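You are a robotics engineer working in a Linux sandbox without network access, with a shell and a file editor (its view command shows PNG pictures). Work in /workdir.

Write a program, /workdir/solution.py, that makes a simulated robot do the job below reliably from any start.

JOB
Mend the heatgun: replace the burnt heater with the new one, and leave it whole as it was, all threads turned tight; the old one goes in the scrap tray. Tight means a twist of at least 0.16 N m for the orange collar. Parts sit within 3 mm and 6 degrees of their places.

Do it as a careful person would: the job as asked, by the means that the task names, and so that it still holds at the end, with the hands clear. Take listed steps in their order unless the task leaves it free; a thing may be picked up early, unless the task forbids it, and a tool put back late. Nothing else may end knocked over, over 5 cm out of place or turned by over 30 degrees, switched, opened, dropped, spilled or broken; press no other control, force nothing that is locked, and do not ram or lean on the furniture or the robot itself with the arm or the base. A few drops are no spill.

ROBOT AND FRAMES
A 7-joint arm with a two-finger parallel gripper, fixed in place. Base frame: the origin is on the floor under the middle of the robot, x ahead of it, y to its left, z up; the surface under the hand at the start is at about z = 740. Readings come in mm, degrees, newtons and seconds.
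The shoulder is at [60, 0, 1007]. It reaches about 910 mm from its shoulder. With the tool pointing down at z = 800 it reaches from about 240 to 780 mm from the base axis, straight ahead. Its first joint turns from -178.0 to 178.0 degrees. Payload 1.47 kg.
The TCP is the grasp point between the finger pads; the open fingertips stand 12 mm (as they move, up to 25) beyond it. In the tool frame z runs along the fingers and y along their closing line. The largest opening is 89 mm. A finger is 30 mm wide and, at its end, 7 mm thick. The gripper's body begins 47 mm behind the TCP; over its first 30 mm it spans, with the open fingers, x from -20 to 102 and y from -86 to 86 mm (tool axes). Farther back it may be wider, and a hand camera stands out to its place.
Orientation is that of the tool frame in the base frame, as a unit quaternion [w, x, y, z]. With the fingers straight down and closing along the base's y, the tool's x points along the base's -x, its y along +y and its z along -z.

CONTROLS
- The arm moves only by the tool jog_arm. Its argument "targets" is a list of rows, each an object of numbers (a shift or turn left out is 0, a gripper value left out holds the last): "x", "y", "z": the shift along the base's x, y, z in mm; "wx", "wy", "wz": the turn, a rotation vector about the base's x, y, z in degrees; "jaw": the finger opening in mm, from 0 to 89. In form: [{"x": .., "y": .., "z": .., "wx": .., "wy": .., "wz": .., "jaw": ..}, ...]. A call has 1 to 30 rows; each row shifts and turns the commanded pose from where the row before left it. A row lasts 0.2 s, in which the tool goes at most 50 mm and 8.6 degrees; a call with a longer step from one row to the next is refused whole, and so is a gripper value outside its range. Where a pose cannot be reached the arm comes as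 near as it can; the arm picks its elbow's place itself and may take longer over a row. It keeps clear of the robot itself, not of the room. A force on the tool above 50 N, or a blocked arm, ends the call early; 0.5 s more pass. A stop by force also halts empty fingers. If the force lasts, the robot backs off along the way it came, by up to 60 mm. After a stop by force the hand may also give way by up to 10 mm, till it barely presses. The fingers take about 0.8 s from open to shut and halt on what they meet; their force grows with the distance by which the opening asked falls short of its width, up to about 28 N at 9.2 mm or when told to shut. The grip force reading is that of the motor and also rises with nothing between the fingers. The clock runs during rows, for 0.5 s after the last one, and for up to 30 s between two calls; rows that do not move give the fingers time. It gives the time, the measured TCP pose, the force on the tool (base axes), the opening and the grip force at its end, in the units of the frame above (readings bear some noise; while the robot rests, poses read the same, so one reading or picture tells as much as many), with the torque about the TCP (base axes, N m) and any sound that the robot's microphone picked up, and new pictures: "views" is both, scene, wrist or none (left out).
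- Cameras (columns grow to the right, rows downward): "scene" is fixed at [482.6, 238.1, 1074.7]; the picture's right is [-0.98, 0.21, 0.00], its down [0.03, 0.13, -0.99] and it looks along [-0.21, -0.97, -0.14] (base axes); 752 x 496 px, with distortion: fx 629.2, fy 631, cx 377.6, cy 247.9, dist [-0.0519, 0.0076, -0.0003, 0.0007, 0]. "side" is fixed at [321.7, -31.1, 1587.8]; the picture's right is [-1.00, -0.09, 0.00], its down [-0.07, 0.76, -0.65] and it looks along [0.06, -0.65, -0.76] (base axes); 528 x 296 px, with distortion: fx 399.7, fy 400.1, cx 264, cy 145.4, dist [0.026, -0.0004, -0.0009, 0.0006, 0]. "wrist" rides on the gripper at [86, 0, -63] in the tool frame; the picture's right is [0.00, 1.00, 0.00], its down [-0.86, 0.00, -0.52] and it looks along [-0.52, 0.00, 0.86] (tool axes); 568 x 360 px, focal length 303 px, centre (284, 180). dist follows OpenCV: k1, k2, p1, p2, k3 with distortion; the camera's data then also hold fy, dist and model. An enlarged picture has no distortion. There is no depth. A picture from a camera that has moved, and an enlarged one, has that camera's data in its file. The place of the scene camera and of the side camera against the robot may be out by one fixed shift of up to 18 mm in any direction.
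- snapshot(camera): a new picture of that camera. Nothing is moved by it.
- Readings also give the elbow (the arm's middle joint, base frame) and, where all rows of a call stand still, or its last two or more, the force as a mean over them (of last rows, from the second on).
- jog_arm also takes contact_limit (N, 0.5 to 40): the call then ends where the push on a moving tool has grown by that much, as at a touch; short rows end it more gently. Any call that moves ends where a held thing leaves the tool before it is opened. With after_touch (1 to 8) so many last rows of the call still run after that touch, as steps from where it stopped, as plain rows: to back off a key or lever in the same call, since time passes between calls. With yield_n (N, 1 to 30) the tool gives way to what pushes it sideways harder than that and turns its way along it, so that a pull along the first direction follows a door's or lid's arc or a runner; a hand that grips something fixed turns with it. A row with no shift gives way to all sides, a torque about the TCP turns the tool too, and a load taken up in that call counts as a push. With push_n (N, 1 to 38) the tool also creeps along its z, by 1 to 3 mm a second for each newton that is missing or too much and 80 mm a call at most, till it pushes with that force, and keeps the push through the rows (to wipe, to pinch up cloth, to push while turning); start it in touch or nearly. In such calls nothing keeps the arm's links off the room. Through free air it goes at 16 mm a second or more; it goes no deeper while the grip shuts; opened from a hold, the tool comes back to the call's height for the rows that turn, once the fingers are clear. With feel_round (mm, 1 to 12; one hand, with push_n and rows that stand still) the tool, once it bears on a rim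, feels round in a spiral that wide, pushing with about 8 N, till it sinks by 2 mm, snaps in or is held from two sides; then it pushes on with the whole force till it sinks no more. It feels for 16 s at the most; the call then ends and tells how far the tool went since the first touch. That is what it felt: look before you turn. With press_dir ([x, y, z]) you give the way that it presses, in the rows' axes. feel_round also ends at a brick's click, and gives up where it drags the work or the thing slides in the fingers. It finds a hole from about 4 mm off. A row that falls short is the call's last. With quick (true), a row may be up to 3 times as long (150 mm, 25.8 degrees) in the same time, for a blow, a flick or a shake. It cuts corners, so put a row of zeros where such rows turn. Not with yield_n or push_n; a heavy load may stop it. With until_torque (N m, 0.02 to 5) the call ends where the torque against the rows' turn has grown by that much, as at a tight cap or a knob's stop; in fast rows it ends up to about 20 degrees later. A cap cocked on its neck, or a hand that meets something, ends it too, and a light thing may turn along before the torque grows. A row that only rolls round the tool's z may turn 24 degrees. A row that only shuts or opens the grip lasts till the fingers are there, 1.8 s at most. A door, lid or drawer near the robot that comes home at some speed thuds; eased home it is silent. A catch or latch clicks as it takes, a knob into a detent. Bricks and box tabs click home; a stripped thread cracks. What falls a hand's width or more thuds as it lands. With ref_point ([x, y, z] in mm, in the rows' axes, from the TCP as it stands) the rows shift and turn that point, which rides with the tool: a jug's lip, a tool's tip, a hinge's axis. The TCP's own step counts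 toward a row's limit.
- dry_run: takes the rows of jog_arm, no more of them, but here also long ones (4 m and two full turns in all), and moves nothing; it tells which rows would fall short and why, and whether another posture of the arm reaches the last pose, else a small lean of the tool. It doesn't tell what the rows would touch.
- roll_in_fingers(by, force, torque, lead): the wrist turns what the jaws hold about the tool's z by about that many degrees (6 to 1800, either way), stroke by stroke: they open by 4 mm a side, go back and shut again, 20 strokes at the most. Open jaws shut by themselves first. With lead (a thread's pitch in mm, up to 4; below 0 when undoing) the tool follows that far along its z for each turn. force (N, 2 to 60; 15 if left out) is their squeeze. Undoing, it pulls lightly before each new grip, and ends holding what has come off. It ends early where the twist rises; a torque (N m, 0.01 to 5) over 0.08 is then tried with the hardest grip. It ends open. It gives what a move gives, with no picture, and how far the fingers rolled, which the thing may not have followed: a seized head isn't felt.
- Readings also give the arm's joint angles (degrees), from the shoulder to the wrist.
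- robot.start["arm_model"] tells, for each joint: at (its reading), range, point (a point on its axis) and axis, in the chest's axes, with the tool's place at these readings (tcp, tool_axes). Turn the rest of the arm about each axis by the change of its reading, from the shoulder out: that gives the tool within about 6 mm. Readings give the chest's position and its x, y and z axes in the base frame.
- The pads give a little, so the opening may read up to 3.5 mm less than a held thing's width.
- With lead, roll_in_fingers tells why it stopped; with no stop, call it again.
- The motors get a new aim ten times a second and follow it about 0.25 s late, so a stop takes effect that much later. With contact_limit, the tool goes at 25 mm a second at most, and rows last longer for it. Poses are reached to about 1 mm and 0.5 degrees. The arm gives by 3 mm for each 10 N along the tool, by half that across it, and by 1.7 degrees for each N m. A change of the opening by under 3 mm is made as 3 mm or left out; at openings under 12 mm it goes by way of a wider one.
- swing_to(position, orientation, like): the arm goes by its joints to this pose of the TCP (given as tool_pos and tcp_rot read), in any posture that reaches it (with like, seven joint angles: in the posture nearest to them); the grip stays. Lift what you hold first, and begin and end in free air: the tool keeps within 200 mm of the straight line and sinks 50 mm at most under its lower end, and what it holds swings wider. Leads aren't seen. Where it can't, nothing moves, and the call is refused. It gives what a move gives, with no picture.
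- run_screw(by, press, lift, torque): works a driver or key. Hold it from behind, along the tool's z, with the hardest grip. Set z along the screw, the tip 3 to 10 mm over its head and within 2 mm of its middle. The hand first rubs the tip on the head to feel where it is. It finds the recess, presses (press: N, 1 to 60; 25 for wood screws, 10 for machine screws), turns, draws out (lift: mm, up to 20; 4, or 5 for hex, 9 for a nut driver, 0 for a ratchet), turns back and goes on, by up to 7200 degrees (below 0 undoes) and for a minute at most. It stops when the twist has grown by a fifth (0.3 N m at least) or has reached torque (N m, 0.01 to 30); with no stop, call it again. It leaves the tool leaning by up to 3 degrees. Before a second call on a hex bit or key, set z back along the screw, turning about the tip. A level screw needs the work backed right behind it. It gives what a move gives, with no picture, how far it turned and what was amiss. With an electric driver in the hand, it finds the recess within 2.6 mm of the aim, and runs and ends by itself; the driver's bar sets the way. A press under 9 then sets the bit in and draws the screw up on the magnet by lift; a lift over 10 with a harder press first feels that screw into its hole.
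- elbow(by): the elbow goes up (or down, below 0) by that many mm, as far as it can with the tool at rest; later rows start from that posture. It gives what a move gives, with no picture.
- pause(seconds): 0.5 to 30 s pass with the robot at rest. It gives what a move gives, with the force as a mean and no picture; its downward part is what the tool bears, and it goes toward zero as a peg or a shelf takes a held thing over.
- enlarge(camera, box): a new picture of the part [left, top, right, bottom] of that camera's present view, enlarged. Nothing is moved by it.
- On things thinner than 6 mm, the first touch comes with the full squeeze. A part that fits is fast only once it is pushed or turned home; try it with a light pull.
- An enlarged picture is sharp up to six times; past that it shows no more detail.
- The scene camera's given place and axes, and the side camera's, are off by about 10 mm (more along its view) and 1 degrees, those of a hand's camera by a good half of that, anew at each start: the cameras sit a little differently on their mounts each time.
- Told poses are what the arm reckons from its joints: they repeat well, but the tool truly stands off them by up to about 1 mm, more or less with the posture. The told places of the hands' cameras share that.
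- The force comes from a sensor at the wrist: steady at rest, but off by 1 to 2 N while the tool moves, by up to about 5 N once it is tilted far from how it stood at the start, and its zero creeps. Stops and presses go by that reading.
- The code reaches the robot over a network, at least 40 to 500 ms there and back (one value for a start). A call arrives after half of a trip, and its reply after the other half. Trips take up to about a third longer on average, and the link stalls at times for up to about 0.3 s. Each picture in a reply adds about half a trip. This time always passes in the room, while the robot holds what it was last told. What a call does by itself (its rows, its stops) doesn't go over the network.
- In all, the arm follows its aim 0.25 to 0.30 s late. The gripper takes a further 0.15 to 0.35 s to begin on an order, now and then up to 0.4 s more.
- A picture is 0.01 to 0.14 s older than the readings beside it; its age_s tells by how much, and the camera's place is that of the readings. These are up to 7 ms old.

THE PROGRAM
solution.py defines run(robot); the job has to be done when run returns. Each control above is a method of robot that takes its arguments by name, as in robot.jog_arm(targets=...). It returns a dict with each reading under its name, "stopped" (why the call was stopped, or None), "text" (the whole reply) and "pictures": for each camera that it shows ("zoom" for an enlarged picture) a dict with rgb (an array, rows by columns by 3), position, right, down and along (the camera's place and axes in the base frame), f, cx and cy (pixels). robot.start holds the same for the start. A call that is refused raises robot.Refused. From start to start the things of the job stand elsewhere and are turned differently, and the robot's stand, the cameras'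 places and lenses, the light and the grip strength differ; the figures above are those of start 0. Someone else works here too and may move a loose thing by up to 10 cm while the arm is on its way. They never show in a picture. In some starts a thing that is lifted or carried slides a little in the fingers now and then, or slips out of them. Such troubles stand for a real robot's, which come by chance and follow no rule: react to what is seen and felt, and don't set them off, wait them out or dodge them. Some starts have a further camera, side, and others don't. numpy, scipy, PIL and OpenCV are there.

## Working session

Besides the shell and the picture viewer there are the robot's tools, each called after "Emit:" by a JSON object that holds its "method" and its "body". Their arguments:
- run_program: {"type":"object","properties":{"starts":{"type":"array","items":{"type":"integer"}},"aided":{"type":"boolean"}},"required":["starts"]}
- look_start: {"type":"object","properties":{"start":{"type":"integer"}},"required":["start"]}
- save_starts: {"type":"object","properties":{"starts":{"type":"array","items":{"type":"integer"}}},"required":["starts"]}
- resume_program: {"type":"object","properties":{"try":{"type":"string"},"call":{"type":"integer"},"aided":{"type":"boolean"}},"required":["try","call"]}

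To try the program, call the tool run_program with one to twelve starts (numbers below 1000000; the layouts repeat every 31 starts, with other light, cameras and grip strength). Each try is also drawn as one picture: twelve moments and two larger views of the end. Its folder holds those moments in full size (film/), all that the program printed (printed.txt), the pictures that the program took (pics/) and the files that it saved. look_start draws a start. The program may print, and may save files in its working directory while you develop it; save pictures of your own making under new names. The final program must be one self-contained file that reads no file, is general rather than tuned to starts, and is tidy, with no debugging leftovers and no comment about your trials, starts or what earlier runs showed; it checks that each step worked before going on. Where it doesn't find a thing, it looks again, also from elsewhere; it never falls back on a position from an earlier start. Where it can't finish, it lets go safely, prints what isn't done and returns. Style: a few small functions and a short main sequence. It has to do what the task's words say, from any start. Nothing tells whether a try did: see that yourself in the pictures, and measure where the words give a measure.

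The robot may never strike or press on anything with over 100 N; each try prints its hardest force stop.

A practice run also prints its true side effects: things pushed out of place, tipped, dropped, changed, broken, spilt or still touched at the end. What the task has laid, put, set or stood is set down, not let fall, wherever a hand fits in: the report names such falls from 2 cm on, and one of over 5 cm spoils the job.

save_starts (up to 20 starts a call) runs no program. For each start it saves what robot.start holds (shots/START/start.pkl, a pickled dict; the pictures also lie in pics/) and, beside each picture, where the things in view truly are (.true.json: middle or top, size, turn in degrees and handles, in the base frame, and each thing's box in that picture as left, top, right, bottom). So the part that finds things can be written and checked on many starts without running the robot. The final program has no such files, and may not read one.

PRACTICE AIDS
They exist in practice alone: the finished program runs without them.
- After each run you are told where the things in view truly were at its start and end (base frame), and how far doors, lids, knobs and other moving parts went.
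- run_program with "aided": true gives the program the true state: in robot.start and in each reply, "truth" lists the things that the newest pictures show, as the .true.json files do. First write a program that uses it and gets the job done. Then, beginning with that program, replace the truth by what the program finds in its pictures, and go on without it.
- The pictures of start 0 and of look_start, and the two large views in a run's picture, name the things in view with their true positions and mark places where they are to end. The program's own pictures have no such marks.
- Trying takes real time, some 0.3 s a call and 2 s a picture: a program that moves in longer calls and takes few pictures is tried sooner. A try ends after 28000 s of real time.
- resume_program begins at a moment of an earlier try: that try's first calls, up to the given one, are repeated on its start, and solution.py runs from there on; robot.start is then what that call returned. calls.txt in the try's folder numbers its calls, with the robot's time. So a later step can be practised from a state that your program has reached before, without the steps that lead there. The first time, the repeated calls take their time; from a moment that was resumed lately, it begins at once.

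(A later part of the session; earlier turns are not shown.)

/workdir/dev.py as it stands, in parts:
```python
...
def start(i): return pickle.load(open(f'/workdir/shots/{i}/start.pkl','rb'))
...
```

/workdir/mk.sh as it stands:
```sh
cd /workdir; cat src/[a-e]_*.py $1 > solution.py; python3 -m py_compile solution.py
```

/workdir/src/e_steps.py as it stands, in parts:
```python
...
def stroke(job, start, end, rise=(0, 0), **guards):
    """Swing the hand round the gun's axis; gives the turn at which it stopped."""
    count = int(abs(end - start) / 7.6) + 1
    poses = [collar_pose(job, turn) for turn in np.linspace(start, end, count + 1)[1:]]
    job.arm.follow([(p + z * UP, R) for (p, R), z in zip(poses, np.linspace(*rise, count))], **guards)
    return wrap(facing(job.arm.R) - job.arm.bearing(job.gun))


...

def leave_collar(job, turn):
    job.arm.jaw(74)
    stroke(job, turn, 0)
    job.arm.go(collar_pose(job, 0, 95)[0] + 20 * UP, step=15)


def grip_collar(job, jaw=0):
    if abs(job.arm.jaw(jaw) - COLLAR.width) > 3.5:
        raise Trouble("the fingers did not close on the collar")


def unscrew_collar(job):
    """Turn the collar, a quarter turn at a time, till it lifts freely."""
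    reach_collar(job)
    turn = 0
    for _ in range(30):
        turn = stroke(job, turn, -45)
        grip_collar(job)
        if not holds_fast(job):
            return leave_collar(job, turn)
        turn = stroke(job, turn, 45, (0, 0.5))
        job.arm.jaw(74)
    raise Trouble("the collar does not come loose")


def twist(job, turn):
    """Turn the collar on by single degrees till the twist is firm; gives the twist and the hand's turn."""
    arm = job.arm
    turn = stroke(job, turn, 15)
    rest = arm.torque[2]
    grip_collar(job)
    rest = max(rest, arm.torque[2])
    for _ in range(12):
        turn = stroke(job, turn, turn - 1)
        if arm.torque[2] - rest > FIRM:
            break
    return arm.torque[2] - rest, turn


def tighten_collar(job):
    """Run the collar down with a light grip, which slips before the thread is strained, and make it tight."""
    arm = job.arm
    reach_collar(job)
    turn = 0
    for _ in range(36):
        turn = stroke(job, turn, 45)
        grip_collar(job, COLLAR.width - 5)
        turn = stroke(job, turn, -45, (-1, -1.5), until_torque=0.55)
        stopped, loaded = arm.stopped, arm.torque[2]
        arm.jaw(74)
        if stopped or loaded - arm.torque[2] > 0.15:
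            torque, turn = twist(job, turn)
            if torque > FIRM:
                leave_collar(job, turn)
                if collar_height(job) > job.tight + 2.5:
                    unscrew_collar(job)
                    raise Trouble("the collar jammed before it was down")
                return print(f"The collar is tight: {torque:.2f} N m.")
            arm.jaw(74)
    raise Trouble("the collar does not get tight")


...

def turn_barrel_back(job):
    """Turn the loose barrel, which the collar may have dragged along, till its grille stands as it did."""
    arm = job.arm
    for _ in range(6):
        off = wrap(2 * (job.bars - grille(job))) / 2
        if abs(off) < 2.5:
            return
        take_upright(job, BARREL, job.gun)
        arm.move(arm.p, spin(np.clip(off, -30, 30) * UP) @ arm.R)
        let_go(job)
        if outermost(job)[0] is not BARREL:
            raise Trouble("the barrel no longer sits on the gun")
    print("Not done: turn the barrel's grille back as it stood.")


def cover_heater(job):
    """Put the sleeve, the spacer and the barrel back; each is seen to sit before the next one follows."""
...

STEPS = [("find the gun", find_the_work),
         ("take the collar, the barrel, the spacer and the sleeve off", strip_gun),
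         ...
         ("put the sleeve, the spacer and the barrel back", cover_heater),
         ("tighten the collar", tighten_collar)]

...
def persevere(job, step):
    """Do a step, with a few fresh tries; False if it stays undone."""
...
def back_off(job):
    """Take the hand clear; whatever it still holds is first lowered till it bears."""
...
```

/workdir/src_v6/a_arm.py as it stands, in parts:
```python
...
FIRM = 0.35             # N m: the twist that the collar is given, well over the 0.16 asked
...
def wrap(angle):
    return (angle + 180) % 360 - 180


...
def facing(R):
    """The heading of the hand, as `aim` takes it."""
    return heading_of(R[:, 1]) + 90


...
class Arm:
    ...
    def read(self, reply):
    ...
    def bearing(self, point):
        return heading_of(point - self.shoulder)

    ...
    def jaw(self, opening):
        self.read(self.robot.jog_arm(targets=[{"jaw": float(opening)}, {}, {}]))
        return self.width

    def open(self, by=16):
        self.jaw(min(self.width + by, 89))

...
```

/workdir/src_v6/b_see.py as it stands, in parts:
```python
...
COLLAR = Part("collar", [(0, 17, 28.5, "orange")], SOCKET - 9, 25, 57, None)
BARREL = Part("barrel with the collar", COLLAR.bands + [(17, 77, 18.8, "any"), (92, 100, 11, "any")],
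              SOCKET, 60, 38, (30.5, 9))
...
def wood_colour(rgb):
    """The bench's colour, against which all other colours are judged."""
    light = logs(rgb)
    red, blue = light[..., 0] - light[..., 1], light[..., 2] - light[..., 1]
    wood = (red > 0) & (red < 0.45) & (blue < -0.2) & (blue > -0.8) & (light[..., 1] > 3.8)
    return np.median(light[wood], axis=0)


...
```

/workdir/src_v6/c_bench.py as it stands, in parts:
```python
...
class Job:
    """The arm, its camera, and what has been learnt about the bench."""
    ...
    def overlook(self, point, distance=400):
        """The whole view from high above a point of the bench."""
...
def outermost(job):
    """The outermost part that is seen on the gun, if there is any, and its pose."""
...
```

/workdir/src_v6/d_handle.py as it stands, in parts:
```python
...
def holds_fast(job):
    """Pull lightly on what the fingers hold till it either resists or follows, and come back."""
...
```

```bash
cd /workdir && for f in runs/04[3-9]*/out.txt runs/05[0-9]*/out.txt runs/06*/out.txt; do grep -H "STOP" $f | grep -v "torque grew\|push on\|grew by" | sed 's/q\[[-0-9,]*\]//; s/  */ /g' | cut -c1-230; done | head -30
```

```text
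runs/044_start4031/out.txt: #140 277s lift_off<take_off p[ 380.1 -578.3 918.2] F[ 0. -0.4 -1.1] Tz-0.01 w37.2 STOP stopped in row 7: the force on the tool changed by as much as was asked; the commanded pose now lies on the ro 
runs/044_start4031/out.txt: #141 279s lower<lift_off p[ 380.6 -578.7 912. ] F[-0.2 0. 0.5] Tz-0.02 w37.2 STOP stopped in row 4: the force on the tool changed by as much as was asked; the commanded pose now lies on the ro 
runs/044_start4031/out.txt: #183 354s lower<set_down p[ 471.5 -382.3 800.1] F[-0.2 -0.2 0.7] Tz-0.01 w37.2 STOP stopped in row 8: the force on the tool changed by as much as was asked; the commanded pose now lies on the ro 
runs/044_start4031/out.txt: #209 401s lower<set_down p[ 424.7 -287.3 786.4] F[-0.4 0.2 0.6] Tz-0.02 w30.4 STOP stopped in row 6: the force on the tool changed by as much as was asked; the commanded pose now lies on the ro 
runs/044_start4031/out.txt: #249 463s lower<set_down p[ 170.5 -627.7 778.6] F[ 0.2 -0.1 1.2] Tz-0.04 w22.0 STOP stopped in row 8: the force on the tool changed by as much as was asked; the commanded pose now lies on the ro 
runs/044_start4031/out.txt: #281 518s lower<set_down p[ 272. -385.2 765.4] F[-0.2 0.1 0.3] Tz-0.01 w74.8 STOP stopped in row 8: the force on the tool changed by as much as was asked; the commanded pose now lies on the ro 
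runs/044_start4031/out.txt: #305 562s lower<plug_in p[ 370.6 -561.1 870.3] F[ 0. -0.6 -0.1] Tz0.00 w22.0 STOP stopped in row 6: the force on the tool changed by as much as was asked; the commanded pose now lies on the ro 
runs/044_start4031/out.txt: #376 666s lower<feel_down p[ 380.3 -579.4 879.5] F[-0.5 -0.1 1. ] Tz-0.01 w30.4 STOP stopped in row 8: the force on the tool changed by as much as was asked; the commanded pose now lies on the ro 
runs/044_start4031/out.txt: #407 714s lower<feel_down p[ 380.3 -578.4 890.9] F[-0.3 0.9 0.8] Tz-0.02 w36.8 STOP stopped in row 8: the force on the tool changed by as much as was asked; the commanded pose now lies on the ro 
runs/044_start4034/out.txt: #151 254s lower<set_down p[617.2 49.7 800.5] F[ 0. -0.2 0.7] Tz0.01 w37.2 STOP stopped in row 7: the force on the tool changed by as much as was asked; the commanded pose now lies on the ro 
runs/044_start4034/out.txt: #177 291s lower<set_down p[712.6 97.7 783.1] F[0.2 0. 0.7] Tz0.00 w30.4 STOP stopped in row 8: the force on the tool changed by as much as was asked; the commanded pose now lies on the ro 
runs/044_start4034/out.txt: #217 345s lower<set_down p[ 558.4 -370.2 778.4] F[ 0. -0.7 1.3] Tz0.08 w22.0 STOP stopped in row 8: the force on the tool changed by as much as was asked; the commanded pose now lies on the ro 
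runs/044_start4034/out.txt: #249 392s lower<set_down p[488. -96.5 765.9] F[-0.4 -0.3 0.8] Tz0.00 w75.6 STOP stopped in row 7: the force on the tool changed by as much as was asked; the commanded pose now lies on the ro 
runs/044_start4034/out.txt: #275 428s lower<plug_in p[ 658.7 -135.7 869.4] F[ 0.8 -0.7 1.1] Tz0.10 w22.0 STOP stopped in row 6: the force on the tool changed by as much as was asked; the commanded pose now lies on the ro 
runs/044_start4034/out.txt: #345 512s lower<feel_down p[ 677.5 -141. 877. ] F[-0.3 -0.1 1.3] Tz0.00 w30.4 STOP stopped in row 10: the force on the tool changed by as much as was asked; the commanded pose now lies on the r 
runs/044_start4034/out.txt: #373 548s lower<feel_down p[ 677.3 -141.5 887.9] F[-0.4 0.1 1.3] Tz0.00 w37.2 STOP stopped in row 9: the force on the tool changed by as much as was asked; the commanded pose now lies on the ro 
runs/044_start4039/out.txt: #148 286s lower<set_down p[ -0.9 555.2 800.1] F[-0.2 0. -0.1] Tz-0.02 w37.2 STOP stopped in row 8: the force on the tool changed by as much as was asked; the commanded pose now lies on the ro 
runs/044_start4039/out.txt: #173 328s lower<set_down p[-47.3 651.8 783. ] F[0. 0.1 0.7] Tz0.00 w30.4 STOP stopped in row 8: the force on the tool changed by as much as was asked; the commanded pose now lies on the ro 
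runs/044_start4039/out.txt: #215 392s lower<set_down p[422.9 556.2 778.1] F[-0.6 -0.2 0.4] Tz0.00 w21.6 STOP stopped in row 8: the force on the tool changed by as much as was asked; the commanded pose now lies on the ro 
runs/044_start4039/out.txt: #247 444s lower<set_down p[148.2 432.3 762.8] F[-0.4 -0.3 0.4] Tz-0.01 w75.1 STOP stopped in row 7: the force on the tool changed by as much as was asked; the commanded pose now lies on the ro 
runs/044_start4039/out.txt: #270 483s lower<plug_in p[186.2 608.8 870.1] F[ 0. 0. -0.6] Tz-0.04 w22.1 STOP stopped in row 6: the force on the tool changed by as much as was asked; the commanded pose now lies on the ro 
runs/044_start4039/out.txt: #334 573s lower<feel_down p[189.9 628. 877.5] F[-0.2 -0.5 0.6] Tz-0.01 w30.4 STOP stopped in row 10: the force on the tool changed by as much as was asked; the commanded pose now lies on the r 
runs/044_start4039/out.txt: #363 617s lower<feel_down p[190.5 629.1 888.3] F[-0.4 -0.5 0.5] Tz-0.01 w37.2 STOP stopped in row 10: the force on the tool changed by as much as was asked; the commanded pose now lies on the r 
runs/057_start4042/out.txt: #150 263s lower<set_down p[-85.5 543.1 800.4] F[ 0.4 -0.1 0.2] Tz0.02 w37.4 STOP stopped in row 8: the force on the tool changed by as much as was asked; the commanded pose now lies on the ro 
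runs/057_start4042/out.txt: #178 305s lower<set_down p[-45.2 442.5 782.8] F[ 0.2 -0.2 0.9] Tz0.01 w31.0 STOP stopped in row 8: the force on the tool changed by as much as was asked; the commanded pose now lies on the ro 
runs/057_start4042/out.txt: #215 357s lower<set_down p[339. 559.3 778. ] F[ 0.4 0.3 -0.2] Tz0.04 w22.0 STOP stopped in row 9: the force on the tool changed by as much as was asked; the commanded pose now lies on the ro 
runs/057_start4042/out.txt: #247 404s lower<set_down p[228.5 405.5 765.2] F[0.1 0.1 0.4] Tz0.02 w75.2 STOP stopped in row 7: the force on the tool changed by as much as was asked; the commanded pose now lies on the ro 
runs/057_start4042/out.txt: #272 442s lower<plug_in p[ 89.7 609.4 869.3] F[-0.3 2.8 -0.6] Tz0.03 w22.0 STOP stopped in row 7: the force on the tool changed by as much as was asked; the commanded pose now lies on the ro 
runs/057_start4042/out.txt: #340 528s lower<feel_down p[ 90.5 628.3 880.8] F[ 0.2 -0.2 0.6] Tz0.00 w30.2 STOP stopped in row 8: the force on the tool changed by as much as was asked; the commanded pose now lies on the ro 
runs/057_start4042/out.txt: #367 567s lower<feel_down p[ 90.4 627.7 888.6] F[ 0.3 -0.3 0.4] Tz0.01 w37.4 STOP stopped in row 9: the force on the tool changed by as much as was asked; the commanded pose now lies on the ro 
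```

```bash
cd /workdir && cat ex/p8.py; grep -m1 "  gun " runs/068_start5030/out.txt; ls runs/043_start4034; tail -12 runs/043_start4034/calls.txt; cat runs/043_start4034/printed.txt; for f in runs/05[78]*/out.txt runs/044*/out.txt; do grep "stroke<twist" $f | tail -2 | awk '{for(i=1;i<=NF;i++) if($i ~ /^Tz/) printf "%s ", $i}'; printf "| "; done
```

```text
def run(robot):
    import re
    np.set_printoptions(precision=1,suppress=True,linewidth=200)
    class R:
        def __init__(s,r):
            s.r=r; s.start=dict(r.start); s.start['stopped']=None; s.start.setdefault('arm_model',dict(point=[[0,0,0],[60,0,0]])); s.Refused=r.Refused
            s.start['pictures']=r.snapshot(camera='wrist')['pictures']
        def __getattr__(s,n): return getattr(s.r,n)
    job=Job(R(robot)); arm=job.arm; job.gun=np.array([141.,627.5,828.]); job.mount=np.array([-7.2,2.5,11.3,0.2,0.2,-0.]); job.wood=wood_colour(job.robot.start['pictures']['wrist']['rgb'])
    global grille
    g0=grille
    def grille(job):
        r=g0(job); print('bars %.1f'%r,end='; '); return r
    for job.bars in (-1,70,-1):
        print('\nwant',job.bars,end=': '); cover_heater(job)
    job.tight=819.5; tighten_collar(job); back_off(job)
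  gun [ 309.2 -578.8  828. ] mount [-1.9 -0.9 -3.4 -0.4  0.7 -0.3] handle -134 tray [ 416.8 -649.1]
calls.txt
film
film.png
pics
printed.txt
solution.py
430 684.6 s jog_arm
431 685.4 s jog_arm
432 686.1 s jog_arm
433 686.9 s jog_arm
434 687.6 s jog_arm
435 689.2 s jog_arm
436 692.1 s jog_arm
437 692.9 s jog_arm
438 694.9 s jog_arm
439 694.9 s enlarge
440 696.6 s jog_arm
441 697.7 s jog_arm
The collar is tight: 0.79 N m.
The heatgun is mended.
Tz0.32 Tz0.80 | Tz0.33 Tz0.85 | Tz-0.09 Tz0.50 | Tz0.28 Tz0.40 | Tz0.43 Tz1.24 | Tz0.35 Tz0.49 | Tz0.10 Tz0.61 | Tz0.28 Tz0.88 | Tz0.05 Tz0.55 | Tz0.42 Tz1.01 | Tz0.19 Tz1.01 | Tz0.04 Tz0.67 | Tz-0.20 Tz0.18 | Tz0.38 Tz0.89 | Tz0.80 Tz1.59 | Tz0.28 Tz0.63 | Tz0.22 Tz0.49 | Tz0.12 Tz1.00 | Tz-0.30 Tz0.59 | Tz0.25 Tz0.79 | Tz0.23 Tz0.63 | Tz0.22 Tz0.70 | Tz0.22 Tz0.49 | Tz0.32 Tz0.83 | Tz0.27 Tz0.85 | Tz0.22 Tz0.96 | Tz-0.02 Tz0.91 | 
```

```bash
cd /workdir && cat > ex/p9.py <<'E'


def run(robot):
    np.set_printoptions(precision=1,suppress=True,linewidth=200)
    out=open('out.txt','w')
    class R:
        def __init__(s,r):
            s.r=r; s.start=dict(r.start); s.start['stopped']=None; s.start.setdefault('arm_model',dict(point=[[0,0,0],[60,0,0]])); s.Refused=r.Refused
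            s.start['pictures']=r.snapshot(camera='wrist')['pictures']
        def __getattr__(s,n):
            f=getattr(s.r,n)
            def g(**k):
                r=f(**k)
                if n=='jog_arm': print(' ',np.array(r['wrist_force']),np.round(r['ft_torque'],2).tolist(),r['grip_width'],(r['stopped'] or '')[:90],r.get('heard') or '',file=out,flush=True)
                if n=='jog_arm' and r['stopped'] and 'torque grew' not in r['stopped']: print('STOP',r['stopped'][:100])
                return r
            return g
    job=Job(R(robot)); arm=job.arm; job.gun=np.array([309.4,-578.5,828.])
    def truth():
        t={t['name']:t for t in robot.snapshot(camera='wrist').get('truth',[])}
        return [(t[n]['yaw'],t[n]['centre']) if n in t else None for n in ('steel barrel','orange collar')]
    turn=wrap(facing(arm.R)-arm.bearing(job.gun))
    arm.jaw(74)
    for k in range(24):
        turn=stroke(job,turn,0); grip_collar(job); turn=stroke(job,turn,22+1.3*(k%7)); arm.jaw(74)
        turn=stroke(job,turn,45); grip_collar(job,COLLAR.width-5)
        turn=stroke(job,turn,-45,(-1,-1.5),until_torque=0.55); arm.jaw(74)
        print('twist',k,file=out)
        tq,turn=twist(job,turn); arm.jaw(74)
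        t=truth(); print('%.2f'%tq,t[0][0],t[1][0],end=' | '); print(tq,t,file=out)
    leave_collar(job,turn)
E
sh mk.sh ex/p9.py
```

```text
(no output)
```

Emit:
{"method": "resume_program", "body": {"try": "067_start5030", "call": 449, "aided": true}}

```text
start 5030: the program ran to its end; ended at 1517 s after 402 calls; force stops 0; side effects: none; picture: runs/075_start5030/film.png
truly, at the start (base frame, mm): steel barrel middle [310.0, -578.0, 878.0], turned -135.0 degrees; heater middle [353.0, -531.0, 756.0], turned -5.0 degrees; orange collar middle [310.0, -578.0, 829.0], turned -135.0 degrees; gun scrap top [420.0, -647.0, 744.0], turned -139.0 degrees
truly, at the end (base frame, mm): steel barrel middle [309.0, -579.0, 878.0], turned -132.0 degrees; orange collar middle [310.0, -578.0, 829.0], turned -47.0 degrees; burnt heater middle [431.0, -634.0, 757.0], turned 143.0 degrees; gun scrap top [420.0, -647.0, 744.0], turned -139.0 degrees; scrap tray middle [420.0, -647.0, 755.0], turned -139.0 degrees; leaflet middle [546.0, -804.0, 873.0], turned -132.0 degrees
0.47 -132.0 -47.0 | 0.46 -132.0 -47.0 | 0.49 -132.0 -47.0 | 0.63 -132.0 -47.0 | 0.36 -132.0 -45.0 | 0.85 -132.0 -47.0 | 0.62 -132.0 -47.0 | 0.63 -132.0 -47.0 | 0.38 -132.0 -47.0 | 0.97 -132.0 -47.0 | 0.38 -132.0 -47.0 | 0.53 -132.0 -47.0 | 0.58 -132.0 -47.0 | 0.42 -132.0 -47.0 | 0.62 -132.0 -47.0 | 0.37 -132.0 -46.0 | 0.56 -132.0 -47.0 | 0.44 -132.0 -47.0 | 0.84 -132.0 -47.0 | 0.53 -132.0 -47.0 | 0.55 -132.0 -47.0 | 0.39 -132.0 -47.0 | 0.45 -132.0 -47.0 | 0.71 -132.0 -47.0 |
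```

```bash
cd /workdir && awk '/twist 4$/,/twist 5$/' runs/075_start5030/out.txt | cut -c1-120 | head -24
python3 - <<'E'
s=open('/workdir/ex/p9.py').read()
a=s.index("    for k in range(24):")
s=s[:a]+'''    for k in range(16):
        turn=stroke(job,turn,-10); turn=stroke(job,turn,0); grip_collar(job); T=[arm.torque[2]]
        for i in range(1,15):
            turn=stroke(job,turn,0.5*i); T.append(arm.torque[2])
        T=np.array(T); print('undo peak %.2f end %.2f'%((T[0]-T).max(),T[0]-T[-1]))
        turn=stroke(job,turn,22+1.3*(k%7)); arm.jaw(74)
        turn=stroke(job,turn,45); grip_collar(job,COLLAR.width-5)
        turn=stroke(job,turn,-45,(-1,-1.5),until_torque=0.55); arm.jaw(74)
        print('twist',k,file=out)
        tq,turn=twist(job,turn); arm.jaw(74)
        t=truth(); print('%.2f'%tq,t[0][0],t[1][0],end=' -> '); print(tq,t,file=out)
    leave_collar(job,turn)
'''
open('/workdir/ex/p10.py','w').write(s)
E
sh mk.sh ex/p10.py
```

```text
twist 4
  [ 0.2  0.2 -1.3] [-0.11, -0.17, 0.02] 74.1  
  [ 0.1 -0.3 -0.8] [-0.03, -0.11, 0.03] 57.4  
  [-1.1 -1.2 -0.8] [0.0, -0.17, 0.38] 57.4  
  [-0.5 -0.9 -0.5] [-0.03, -0.16, 0.35] 57.4  
  [-0.6 -0.8 -0.8] [-0.05, -0.16, 0.29] 57.4  
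  [-0.9 -1.4 -1. ] [-0.03, -0.16, 0.39] 57.4  
  [-0.3 -0.4 -0.9] [-0.04, -0.14, 0.09] 74.4  
0.36 [(-132.0, [309.0, -579.0, 878.0]), (-45.0, [310.0, -578.0, 829.0])]
  [-0.3 -0.5 -1. ] [-0.07, -0.12, 0.08] 74.4  
  [-0.6 -0.1  1.8] [-0.03, -0.1, 0.05] 57.7  
  [-0.9  0.1  2. ] [0.1, -0.11, 0.08] 57.7  
  [ 0.  -0.6 -0.8] [0.02, -0.15, 0.12] 74.1  
  [ 0.3 -0.1 -0.6] [0.03, -0.12, 0.09] 74.1  
  [ 0.1 -0.5 -0.7] [0.05, -0.15, 0.14] 57.7  
  [-2.2  0.   1. ] [-0.03, -0.35, 0.01] 57.7 stopped in row 7: the torque grew by the amount asked; the commanded pose i
  [-0.4 -0.1 -1. ] [-0.08, -0.15, 0.08] 74.1  
twist 5
```

Emit:
{"method": "resume_program", "body": {"try": "067_start5030", "call": 449, "aided": true}}

```text
start 5030: the program ran to its end; ended at 1560 s after 500 calls; force stops 0; side effects: none; picture: runs/076_start5030/film.png
truly, at the start (base frame, mm): steel barrel middle [310.0, -578.0, 878.0], turned -135.0 degrees; heater middle [353.0, -531.0, 756.0], turned -5.0 degrees; orange collar middle [310.0, -578.0, 829.0], turned -135.0 degrees; gun scrap top [420.0, -647.0, 744.0], turned -139.0 degrees
truly, at the end (base frame, mm): steel barrel middle [309.0, -579.0, 878.0], turned -132.0 degrees; orange collar middle [310.0, -578.0, 829.0], turned -47.0 degrees; burnt heater middle [431.0, -634.0, 757.0], turned 143.0 degrees; gun scrap top [420.0, -647.0, 744.0], turned -139.0 degrees; scrap tray middle [420.0, -647.0, 755.0], turned -139.0 degrees; leaflet middle [546.0, -804.0, 873.0], turned -132.0 degrees
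undo peak 0.33 end 0.31
0.59 -132.0 -47.0 -> undo peak 0.28 end 0.22
0.50 -132.0 -47.0 -> undo peak 0.13 end 0.11
0.79 -132.0 -47.0 -> undo peak 0.31 end 0.25
0.40 -132.0 -47.0 -> undo peak 0.31 end 0.28
0.72 -132.0 -47.0 -> undo peak 0.30 end 0.24
0.42 -132.0 -47.0 -> undo peak 0.37 end 0.31
0.49 -132.0 -47.0 -> undo peak 0.29 end 0.26
0.48 -132.0 -47.0 -> undo peak 0.33 end 0.21
0.41 -132.0 -47.0 -> undo peak 0.36 end 0.26
0.49 -132.0 -47.0 -> undo peak 0.32 end 0.30
0.54 -132.0 -47.0 -> undo peak 0.31 end 0.13
0.79 -132.0 -47.0 -> undo peak 0.28 end 0.22
0.50 -132.0 -47.0 -> undo peak 0.29 end 0.26
0.44 -132.0 -47.0 -> undo peak 0.27 end 0.23
0.54 -132.0 -47.0 -> undo peak 0.32 end 0.32
0.64 -132.0 -47.0 ->
```

```bash
cd /workdir && python3 - <<'E'
p='src/e_steps.py'; s=open(p).read()
def sub(a,b):
    global s
    assert s.count(a)==1,(s.count(a),a); s=s.replace(a,b)
sub('''    """Turn the collar on by single degrees till the twist is firm; gives the twist and the hand's turn."""''',
    '''    """Turn the collar on by single degrees till it is firm, and let go; gives its twist and the hand's turn."""''')
sub('''        if arm.torque[2] - rest > FIRM:
            break
    return arm.torque[2] - rest, turn
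''','''        loaded = arm.torque[2]
        if loaded - rest > FIRM + 0.05:
            break
    arm.jaw(74)
    return loaded - max(rest, arm.torque[2]), turn   # the sensor's zero is read both before and after
''')
sub('''                return print(f"The collar is tight: {torque:.2f} N m.")
            arm.jaw(74)
''','''                return print(f"The collar is tight: {torque:.2f} N m.")
''')
sub('''def leave_collar(job, turn):
    job.arm.jaw(74)
    stroke''','''def leave_collar(job, turn):
    stroke''')
sub('''        if not holds_fast(job):
            return leave_collar(job, turn)
''','''        if not holds_fast(job):
            job.arm.jaw(74)
            return leave_collar(job, turn)
''')
sub('''def turn_barrel_back(job):
''','''def barrel_turn(job):
    """The turn that would bring the barrel's grille back to how it stood."""
    return wrap(2 * (job.bars - grille(job))) / 2


def turn_barrel_back(job):
''')
sub('''        off = wrap(2 * (job.bars - grille(job))) / 2
''','''        off = barrel_turn(job)
''')
sub('''STEPS = [("find''','''def close_gun(job):
    """Tighten the collar; should that drag the barrel round, undo it, set the barrel right and tighten it anew."""
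    tighten_collar(job)
    if outermost(job)[0] is BARREL and abs(barrel_turn(job)) > 4.5:
        print("The barrel has turned with the collar.")
        unscrew_collar(job)
        cover_heater(job)
        tighten_collar(job)


STEPS = [("find''')
sub('''("tighten the collar", tighten_collar)]''','''("tighten the collar", close_gun)]''')
open(p,'w').write(s)
E
cat > ex/p11.py <<'E'


def run(robot):
    np.set_printoptions(precision=1,suppress=True,linewidth=200)
    class R:
        def __init__(s,r):
            s.r=r; s.start=dict(r.start); s.start['stopped']=None; s.start.setdefault('arm_model',dict(point=[[0,0,0],[60,0,0]])); s.Refused=r.Refused
            s.start['pictures']=r.snapshot(camera='wrist')['pictures']
        def __getattr__(s,n): return getattr(s.r,n)
    job=Job(R(robot)); arm=job.arm; job.gun=np.array([309.2,-578.8,828.]); job.mount=np.array([-1.9,-0.9,-3.4,-0.4,0.7,-0.3])
    arm.jaw(74); leave_collar(job,wrap(facing(arm.R)-arm.bearing(job.gun)))
    job.wood=wood_colour(job.overlook(job.gun).picture['rgb'])
    global grille
    g0=grille
    def grille(job):
        r=g0(job); print('bars %.1f'%r,end='; '); return r
    job.tight=819.5; outermost(job); job.bars=grille(job)-10; print('want',job.bars)
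    print(persevere(job,close_gun)); outermost(job); grille(job); back_off(job)
E
sh mk.sh ex/p11.py; diff <(cat src_v6/e_steps.py) src/e_steps.py; awk 'length>120' src/*.py
```

```text
37d36
<     job.arm.jaw(74)
54a54
>             job.arm.jaw(74)
62c62
<     """Turn the collar on by single degrees till the twist is firm; gives the twist and the hand's turn."""
---
>     """Turn the collar on by single degrees till it is firm, and let go; gives its twist and the hand's turn."""
70c70,71
<         if arm.torque[2] - rest > FIRM:
---
>         loaded = arm.torque[2]
>         if loaded - rest > FIRM + 0.05:
72c73,74
<     return arm.torque[2] - rest, turn
---
>     arm.jaw(74)
>     return loaded - max(rest, arm.torque[2]), turn   # the sensor's zero is read both before and after
94d95
<             arm.jaw(74)
227a229,233
> def barrel_turn(job):
>     """The turn that would bring the barrel's grille back to how it stood."""
>     return wrap(2 * (job.bars - grille(job))) / 2
> 
> 
232c238
<         off = wrap(2 * (job.bars - grille(job))) / 2
---
>         off = barrel_turn(job)
257a264,273
> def close_gun(job):
>     """Tighten the collar; should that drag the barrel round, undo it, set the barrel right and tighten it anew."""
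>     tighten_collar(job)
>     if outermost(job)[0] is BARREL and abs(barrel_turn(job)) > 4.5:
>         print("The barrel has turned with the collar.")
>         unscrew_collar(job)
>         cover_heater(job)
>         tighten_collar(job)
> 
> 
263c279
<          ("tighten the collar", tighten_collar)]
---
>          ("tighten the collar", close_gun)]
```

Emit:
{"method": "resume_program", "body": {"try": "067_start5030", "call": 449, "aided": true}}

```text
start 5030: the program ran to its end; ended at 1327 s after 214 calls; force stops 0; side effects: none; picture: runs/077_start5030/film.png
truly, at the start (base frame, mm): steel barrel middle [310.0, -578.0, 878.0], turned -135.0 degrees; heater middle [353.0, -531.0, 756.0], turned -5.0 degrees; orange collar middle [310.0, -578.0, 829.0], turned -135.0 degrees; gun scrap top [420.0, -647.0, 744.0], turned -139.0 degrees
truly, at the end (base frame, mm): blue spacer middle [310.0, -580.0, 890.0], turned -142.0 degrees; steel barrel middle [310.0, -579.0, 878.0], turned -142.0 degrees; orange collar middle [310.0, -578.0, 829.0], turned 40.0 degrees; burnt heater middle [431.0, -634.0, 757.0], turned 143.0 degrees; gun scrap top [420.0, -647.0, 744.0], turned -139.0 degrees; scrap tray middle [420.0, -647.0, 755.0], turned -139.0 degrees; leaflet middle [546.0, -804.0, 873.0], turned -132.0 degrees
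bars 46.4; want 36.423763
The collar is tight: 0.70 N m.
bars 46.6; The barrel has turned with the collar.
bars 55.7; bars 38.2; The collar is tight: 0.78 N m.
True
bars 38.4;
```

```bash
cd /workdir && sh mk.sh && grep -c "harness\|truth\|open(" solution.py; grep -n "truth\|harness\|pickle\|imwrite" solution.py; awk 'length>120' solution.py | wc -l; wc -l solution.py; cp solution.py final_v3.py; mkdir -p src_v7 && cp src/* src_v7/; python3 -m pyflakes solution.py 2>&1 | head; ls runs | tail -3
```

```text
3
0
1307 solution.py
python3.13: No module named pyflakes
075_start5030
076_start5030
077_start5030
```

Emit:
{"method": "run_program", "body": {"starts": [6034,6035,6036,6037,6038,6039,6040,6041,6042,6043,6044,6045]}}

```text
start 6034: the program ran to its end; ended at 779 s after 449 calls; force stops 0; side effects: none; picture: runs/078_start6034/film.png
truly, at the start (base frame, mm): steel barrel middle [628.0, -190.0, 878.0], turned -90.0 degrees; heater middle [689.0, -343.0, 753.0], turned 58.0 degrees; orange collar middle [628.0, -190.0, 829.0], turned -90.0 degrees; gun scrap top [516.0, -454.0, 744.0], turned -60.0 degrees
truly, at the end (base frame, mm): blue spacer middle [628.0, -190.0, 890.0], turned -90.0 degrees; steel barrel middle [627.0, -190.0, 878.0], turned -90.0 degrees; heater middle [628.0, -190.0, 856.0], turned 139.0 degrees; orange collar middle [628.0, -190.0, 829.0], turned -5.0 degrees; burnt heater middle [507.0, -459.0, 757.0], turned -92.0 degrees; gun scrap top [517.0, -455.0, 744.0], turned -60.0 degrees; leaflet middle [914.0, -117.0, 873.0], turned -95.0 degrees; scrap tray middle [517.0, -455.0, 755.0], turned -60.0 degrees
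The new heater has snapped home.
The collar is tight: 0.83 N m.
The heatgun is mended.

start 6035: the program ran to its end; ended at 758 s after 476 calls; force stops 0; side effects: none; picture: runs/078_start6035/film.png
truly, at the start (base frame, mm): steel barrel middle [508.0, 451.0, 878.0], turned -45.0 degrees; heater middle [789.0, 201.0, 753.0], turned 84.0 degrees; orange collar middle [508.0, 451.0, 829.0], turned -45.0 degrees; gun scrap top [615.0, 180.0, 744.0], turned -33.0 degrees
truly, at the end (base frame, mm): blue spacer middle [507.0, 452.0, 890.0], turned -46.0 degrees; steel barrel middle [507.0, 451.0, 878.0], turned -44.0 degrees; heater middle [507.0, 452.0, 856.0], turned -156.0 degrees; orange collar middle [508.0, 451.0, 829.0], turned 43.0 degrees; burnt heater middle [611.0, 180.0, 757.0], turned -72.0 degrees; gun scrap top [616.0, 180.0, 744.0], turned -33.0 degrees; scrap tray middle [616.0, 180.0, 755.0], turned -33.0 degrees; leaflet middle [809.0, 637.0, 873.0], turned -43.0 degrees
The new heater has snapped home.
The collar is tight: 0.59 N m.
The heatgun is mended.

start 6036: the program ran to its end; ended at 879 s after 445 calls; force stops 0; side effects: none; picture: runs/078_start6036/film.png
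truly, at the start (base frame, mm): steel barrel middle [140.0, 628.0, 878.0], turned 0.0 degrees; heater middle [43.0, 537.0, 753.0], turned -86.0 degrees; orange collar middle [140.0, 628.0, 829.0], turned 0.0 degrees; gun scrap top [476.0, 601.0, 744.0], turned 93.0 degrees
truly, at the end (base frame, mm): blue spacer middle [141.0, 629.0, 890.0], turned 0.0 degrees; steel barrel middle [140.0, 627.0, 878.0], turned 1.0 degrees; heater middle [140.0, 628.0, 856.0], turned -121.0 degrees; orange collar middle [140.0, 628.0, 829.0], turned 12.0 degrees; burnt heater middle [470.0, 600.0, 757.0], turned -42.0 degrees; gun scrap top [476.0, 601.0, 744.0], turned 93.0 degrees; leaflet middle [30.0, 880.0, 873.0], turned 20.0 degrees; scrap tray middle [476.0, 601.0, 755.0], turned 93.0 degrees
The new heater has snapped home.
The collar is tight: 0.66 N m.
The heatgun is mended.

start 6037: the program ran to its end; ended at 780 s after 459 calls; force stops 0; side effects: none; picture: runs/078_start6037/film.png
truly, at the start (base frame, mm): steel barrel middle [40.0, 628.0, 878.0], turned 0.0 degrees; heater middle [48.0, 739.0, 753.0], turned 107.0 degrees; orange collar middle [40.0, 628.0, 829.0], turned 0.0 degrees; gun scrap top [214.0, 484.0, 744.0], turned 37.0 degrees; scrap tray middle [214.0, 484.0, 755.0], turned 37.0 degrees
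truly, at the end (base frame, mm): blue spacer middle [41.0, 628.0, 890.0], turned -4.0 degrees; steel barrel middle [41.0, 628.0, 878.0], turned 1.0 degrees; heater middle [40.0, 628.0, 856.0], turned -61.0 degrees; orange collar middle [40.0, 628.0, 829.0], turned 87.0 degrees; burnt heater middle [221.0, 478.0, 757.0], turned 14.0 degrees; gun scrap top [214.0, 485.0, 744.0], turned 37.0 degrees; scrap tray middle [214.0, 485.0, 755.0], turned 37.0 degrees; leaflet middle [190.0, 937.0, 873.0], turned 12.0 degrees
The new heater has snapped home.
The collar is tight: 0.78 N m.
The heatgun is mended.

start 6038: the program ran to its end; ended at 853 s after 440 calls; force stops 0; side effects: none; picture: runs/078_start6038/film.png
truly, at the start (base frame, mm): steel barrel middle [190.0, 628.0, 878.0], turned 0.0 degrees; heater middle [410.0, 648.0, 753.0], turned 57.0 degrees; orange collar middle [190.0, 628.0, 829.0], turned 0.0 degrees; gun scrap top [514.0, 664.0, 744.0], turned -70.0 degrees
truly, at the end (base frame, mm): blue spacer middle [190.0, 628.0, 890.0], turned 0.0 degrees; steel barrel middle [189.0, 628.0, 878.0], turned 2.0 degrees; heater middle [190.0, 628.0, 856.0], turned -92.0 degrees; orange collar middle [190.0, 628.0, 829.0], turned 83.0 degrees; burnt heater middle [507.0, 657.0, 757.0], turned -35.0 degrees; gun scrap top [514.0, 664.0, 744.0], turned -70.0 degrees; leaflet middle [192.0, 974.0, 873.0], turned 3.0 degrees; scrap tray middle [514.0, 664.0, 755.0], turned -70.0 degrees
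The new heater has snapped home.
The collar is tight: 0.73 N m.
The heatgun is mended.

start 6039: the program ran to its end; ended at 745 s after 449 calls; force stops 0; side effects: none; picture: runs/078_start6039/film.png
truly, at the start (base frame, mm): steel barrel middle [190.0, 628.0, 878.0], turned 0.0 degrees; heater middle [303.0, 504.0, 753.0], turned 139.0 degrees; orange collar middle [190.0, 628.0, 829.0], turned 0.0 degrees; gun scrap top [499.0, 697.0, 744.0], turned 27.0 degrees
truly, at the end (base frame, mm): blue spacer middle [190.0, 628.0, 890.0], turned 1.0 degrees; steel barrel middle [190.0, 627.0, 878.0], turned 0.0 degrees; heater middle [190.0, 628.0, 856.0], turned -100.0 degrees; orange collar middle [190.0, 628.0, 829.0], turned 90.0 degrees; burnt heater middle [492.0, 688.0, 757.0], turned -48.0 degrees; gun scrap top [499.0, 697.0, 744.0], turned 27.0 degrees; leaflet middle [161.0, 848.0, 873.0], turned -9.0 degrees; scrap tray middle [499.0, 697.0, 755.0], turned 27.0 degrees
The new heater has snapped home.
The collar is tight: 1.01 N m.
The heatgun is mended.

start 6040: the program ran to its end; ended at 718 s after 449 calls; force stops 0; side effects: none; picture: runs/078_start6040/film.png
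truly, at the start (base frame, mm): steel barrel middle [90.0, 628.0, 878.0], turned 0.0 degrees; heater middle [285.0, 695.0, 753.0], turned 20.0 degrees; orange collar middle [90.0, 628.0, 829.0], turned 0.0 degrees; gun scrap top [337.0, 525.0, 744.0], turned -1.0 degrees
truly, at the end (base frame, mm): blue spacer middle [90.0, 629.0, 890.0], turned 1.0 degrees; steel barrel middle [90.0, 627.0, 878.0], turned 0.0 degrees; heater middle [90.0, 628.0, 856.0], turned -70.0 degrees; orange collar middle [90.0, 628.0, 829.0], turned 83.0 degrees; burnt heater middle [339.0, 526.0, 757.0], turned -26.0 degrees; gun scrap top [337.0, 525.0, 744.0], turned -1.0 degrees; leaflet middle [73.0, 950.0, 873.0], turned -4.0 degrees; scrap tray middle [337.0, 525.0, 755.0], turned -1.0 degrees
The new heater has snapped home.
The collar is tight: 0.75 N m.
The heatgun is mended.

start 6041: the program ran to its end; ended at 819 s after 464 calls; force stops 0; side effects: none; picture: runs/078_start6041/film.png
truly, at the start (base frame, mm): steel barrel middle [628.0, -190.0, 878.0], turned -90.0 degrees; heater middle [560.0, -75.0, 753.0], turned -66.0 degrees; orange collar middle [628.0, -190.0, 829.0], turned -90.0 degrees; gun scrap top [780.0, -305.0, 744.0], turned 70.0 degrees
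truly, at the end (base frame, mm): blue spacer middle [629.0, -191.0, 890.0], turned -90.0 degrees; steel barrel middle [629.0, -190.0, 878.0], turned -90.0 degrees; heater middle [628.0, -190.0, 856.0], turned 169.0 degrees; orange collar middle [628.0, -190.0, 829.0], turned -4.0 degrees; burnt heater middle [767.0, -300.0, 757.0], turned -117.0 degrees; gun scrap top [780.0, -305.0, 744.0], turned 70.0 degrees; scrap tray middle [780.0, -305.0, 755.0], turned 70.0 degrees; leaflet middle [979.0, -289.0, 873.0], turned -92.0 degrees
The new heater has snapped home.
The collar is tight: 0.81 N m.
The heatgun is mended.

start 6042: the program ran to its end; ended at 743 s after 455 calls; force stops 0; side effects: none; picture: runs/078_start6042/film.png
truly, at the start (base frame, mm): steel barrel middle [140.0, 628.0, 878.0], turned 0.0 degrees; heater middle [69.0, 689.0, 753.0], turned 64.0 degrees; orange collar middle [140.0, 628.0, 829.0], turned 0.0 degrees; gun scrap top [370.0, 627.0, 744.0], turned 1.0 degrees
truly, at the end (base frame, mm): blue spacer middle [140.0, 628.0, 890.0], turned 0.0 degrees; steel barrel middle [140.0, 629.0, 878.0], turned 1.0 degrees; heater middle [140.0, 628.0, 856.0], turned -117.0 degrees; orange collar middle [140.0, 628.0, 829.0], turned 4.0 degrees; burnt heater middle [370.0, 624.0, 757.0], turned 0.0 degrees; gun scrap top [370.0, 628.0, 744.0], turned 1.0 degrees; scrap tray middle [370.0, 628.0, 755.0], turned 1.0 degrees; leaflet middle [293.0, 906.0, 873.0], turned 0.0 degrees
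The new heater has snapped home.
The collar is tight: 0.91 N m.
The heatgun is mended.

start 6043: the program ran to its end; ended at 798 s after 433 calls; force stops 0; side effects: none; picture: runs/078_start6043/film.png
truly, at the start (base frame, mm): steel barrel middle [140.0, 628.0, 878.0], turned 0.0 degrees; heater middle [408.0, 675.0, 753.0], turned -97.0 degrees; orange collar middle [140.0, 628.0, 829.0], turned 0.0 degrees; gun scrap top [427.0, 512.0, 744.0], turned 8.0 degrees; scrap tray middle [427.0, 512.0, 755.0], turned 8.0 degrees
truly, at the end (base frame, mm): blue spacer middle [140.0, 628.0, 890.0], turned 3.0 degrees; steel barrel middle [141.0, 628.0, 878.0], turned 2.0 degrees; heater middle [140.0, 628.0, 856.0], turned -75.0 degrees; orange collar middle [140.0, 628.0, 829.0], turned 4.0 degrees; burnt heater middle [426.0, 511.0, 757.0], turned -36.0 degrees; gun scrap top [427.0, 512.0, 744.0], turned 8.0 degrees; leaflet middle [239.0, 927.0, 873.0], turned -8.0 degrees; scrap tray middle [427.0, 512.0, 755.0], turned 8.0 degrees
The new heater has snapped home.
The collar is tight: 0.44 N m.
The heatgun is mended.

start 6044: the program ran to its end; ended at 714 s after 434 calls; force stops 0; side effects: none; picture: runs/078_start6044/film.png
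truly, at the start (base frame, mm): steel barrel middle [-10.0, 628.0, 878.0], turned 0.0 degrees; heater middle [117.0, 774.0, 753.0], turned -173.0 degrees; orange collar middle [-10.0, 628.0, 829.0], turned 0.0 degrees; gun scrap top [272.0, 656.0, 744.0], turned 3.0 degrees
truly, at the end (base frame, mm): blue spacer middle [-10.0, 628.0, 890.0], turned -1.0 degrees; steel barrel middle [-10.0, 627.0, 878.0], turned -1.0 degrees; heater middle [-10.0, 628.0, 856.0], turned -101.0 degrees; orange collar middle [-10.0, 628.0, 829.0], turned 2.0 degrees; burnt heater middle [275.0, 644.0, 757.0], turned -11.0 degrees; gun scrap top [272.0, 656.0, 744.0], turned 3.0 degrees; leaflet middle [80.0, 952.0, 873.0], turned 4.0 degrees; scrap tray middle [272.0, 656.0, 755.0], turned 3.0 degrees
The new heater has snapped home.
The collar is tight: 0.67 N m.
The heatgun is mended.

start 6045: the program ran to its end; ended at 723 s after 433 calls; force stops 0; side effects: none; picture: runs/078_start6045/film.png
truly, at the start (base frame, mm): steel barrel middle [380.0, -508.0, 878.0], turned -135.0 degrees; heater middle [323.0, -722.0, 753.0], turned -21.0 degrees; orange collar middle [380.0, -508.0, 829.0], turned -135.0 degrees; gun scrap top [120.0, -673.0, 744.0], turned 126.0 degrees
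truly, at the end (base frame, mm): blue spacer middle [381.0, -508.0, 890.0], turned -135.0 degrees; steel barrel middle [381.0, -508.0, 878.0], turned -135.0 degrees; heater middle [380.0, -508.0, 856.0], turned 101.0 degrees; orange collar middle [380.0, -508.0, 829.0], turned -44.0 degrees; burnt heater middle [123.0, -667.0, 757.0], turned -180.0 degrees; gun scrap top [120.0, -673.0, 744.0], turned 126.0 degrees; leaflet middle [638.0, -683.0, 873.0], turned -125.0 degrees; scrap tray middle [120.0, -673.0, 755.0], turned 126.0 degrees
The new heater has snapped home.
The collar is tight: 0.83 N m.
The heatgun is mended.
```

View /workdir/runs/078_start6043/film.png

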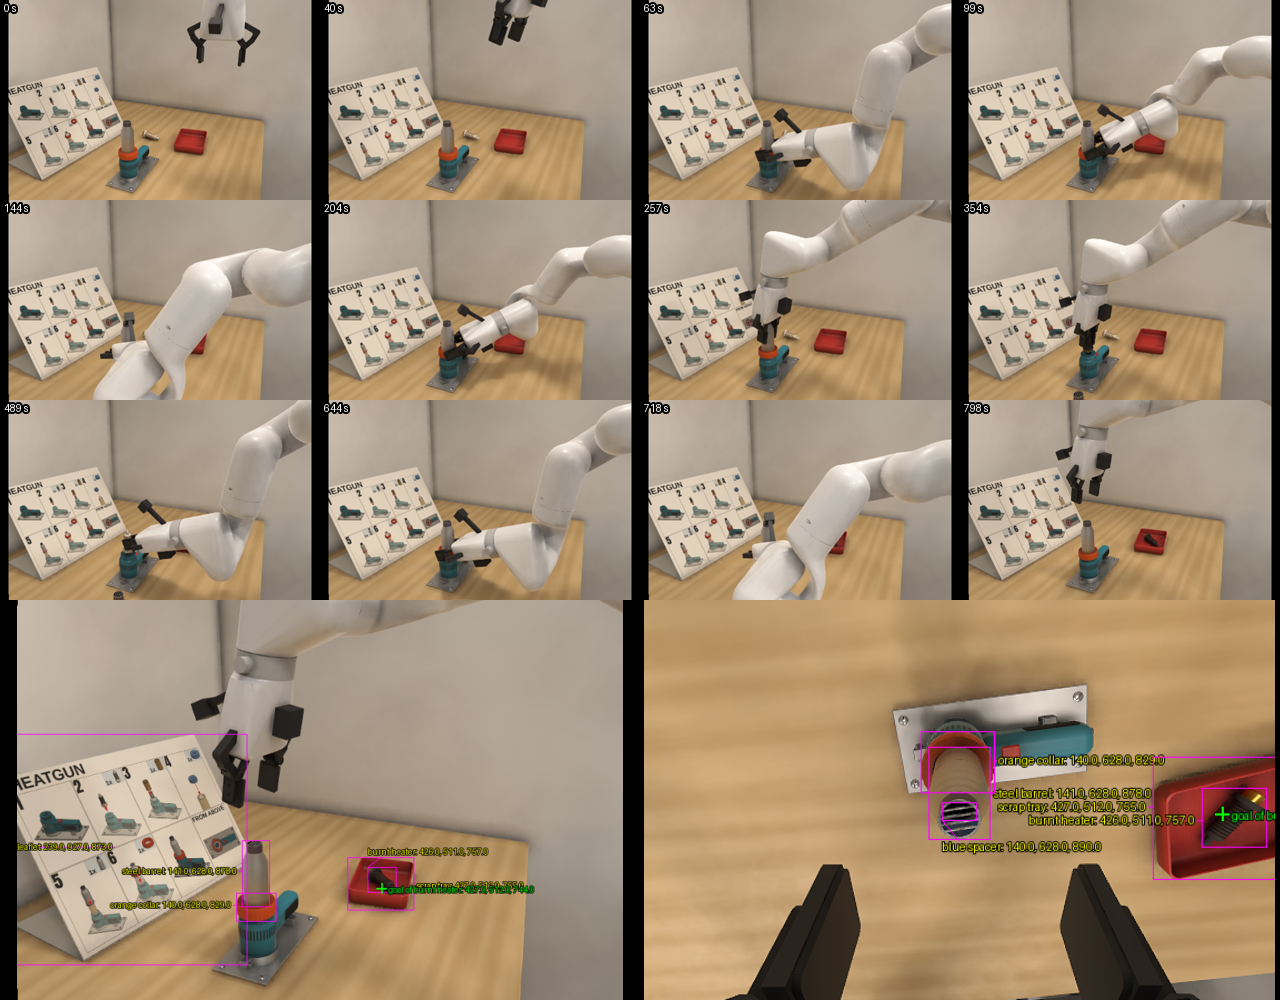

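```bash
cd /workdir && cmp solution.py runs/078_start6045/solution.py && echo "same file as run"; grep -n "open(" solution.py; grep -n "^import\|^from" solution.py; cat runs/078_*/printed.txt | sed 's/: [0-9.]* N m.//' | sort | uniq -c
```

```text
same file as run
148:    def open(self, by=16):
741:    job.arm.open()
1266:        arm.open()
6:from collections import namedtuple
8:import cv2
9:import numpy as np
10:from scipy.optimize import least_squares, minimize
11:from scipy.spatial.transform import Rotation
     12 The collar is tight
     12 The heatgun is mended.
     12 The new heater has snapped home.
```

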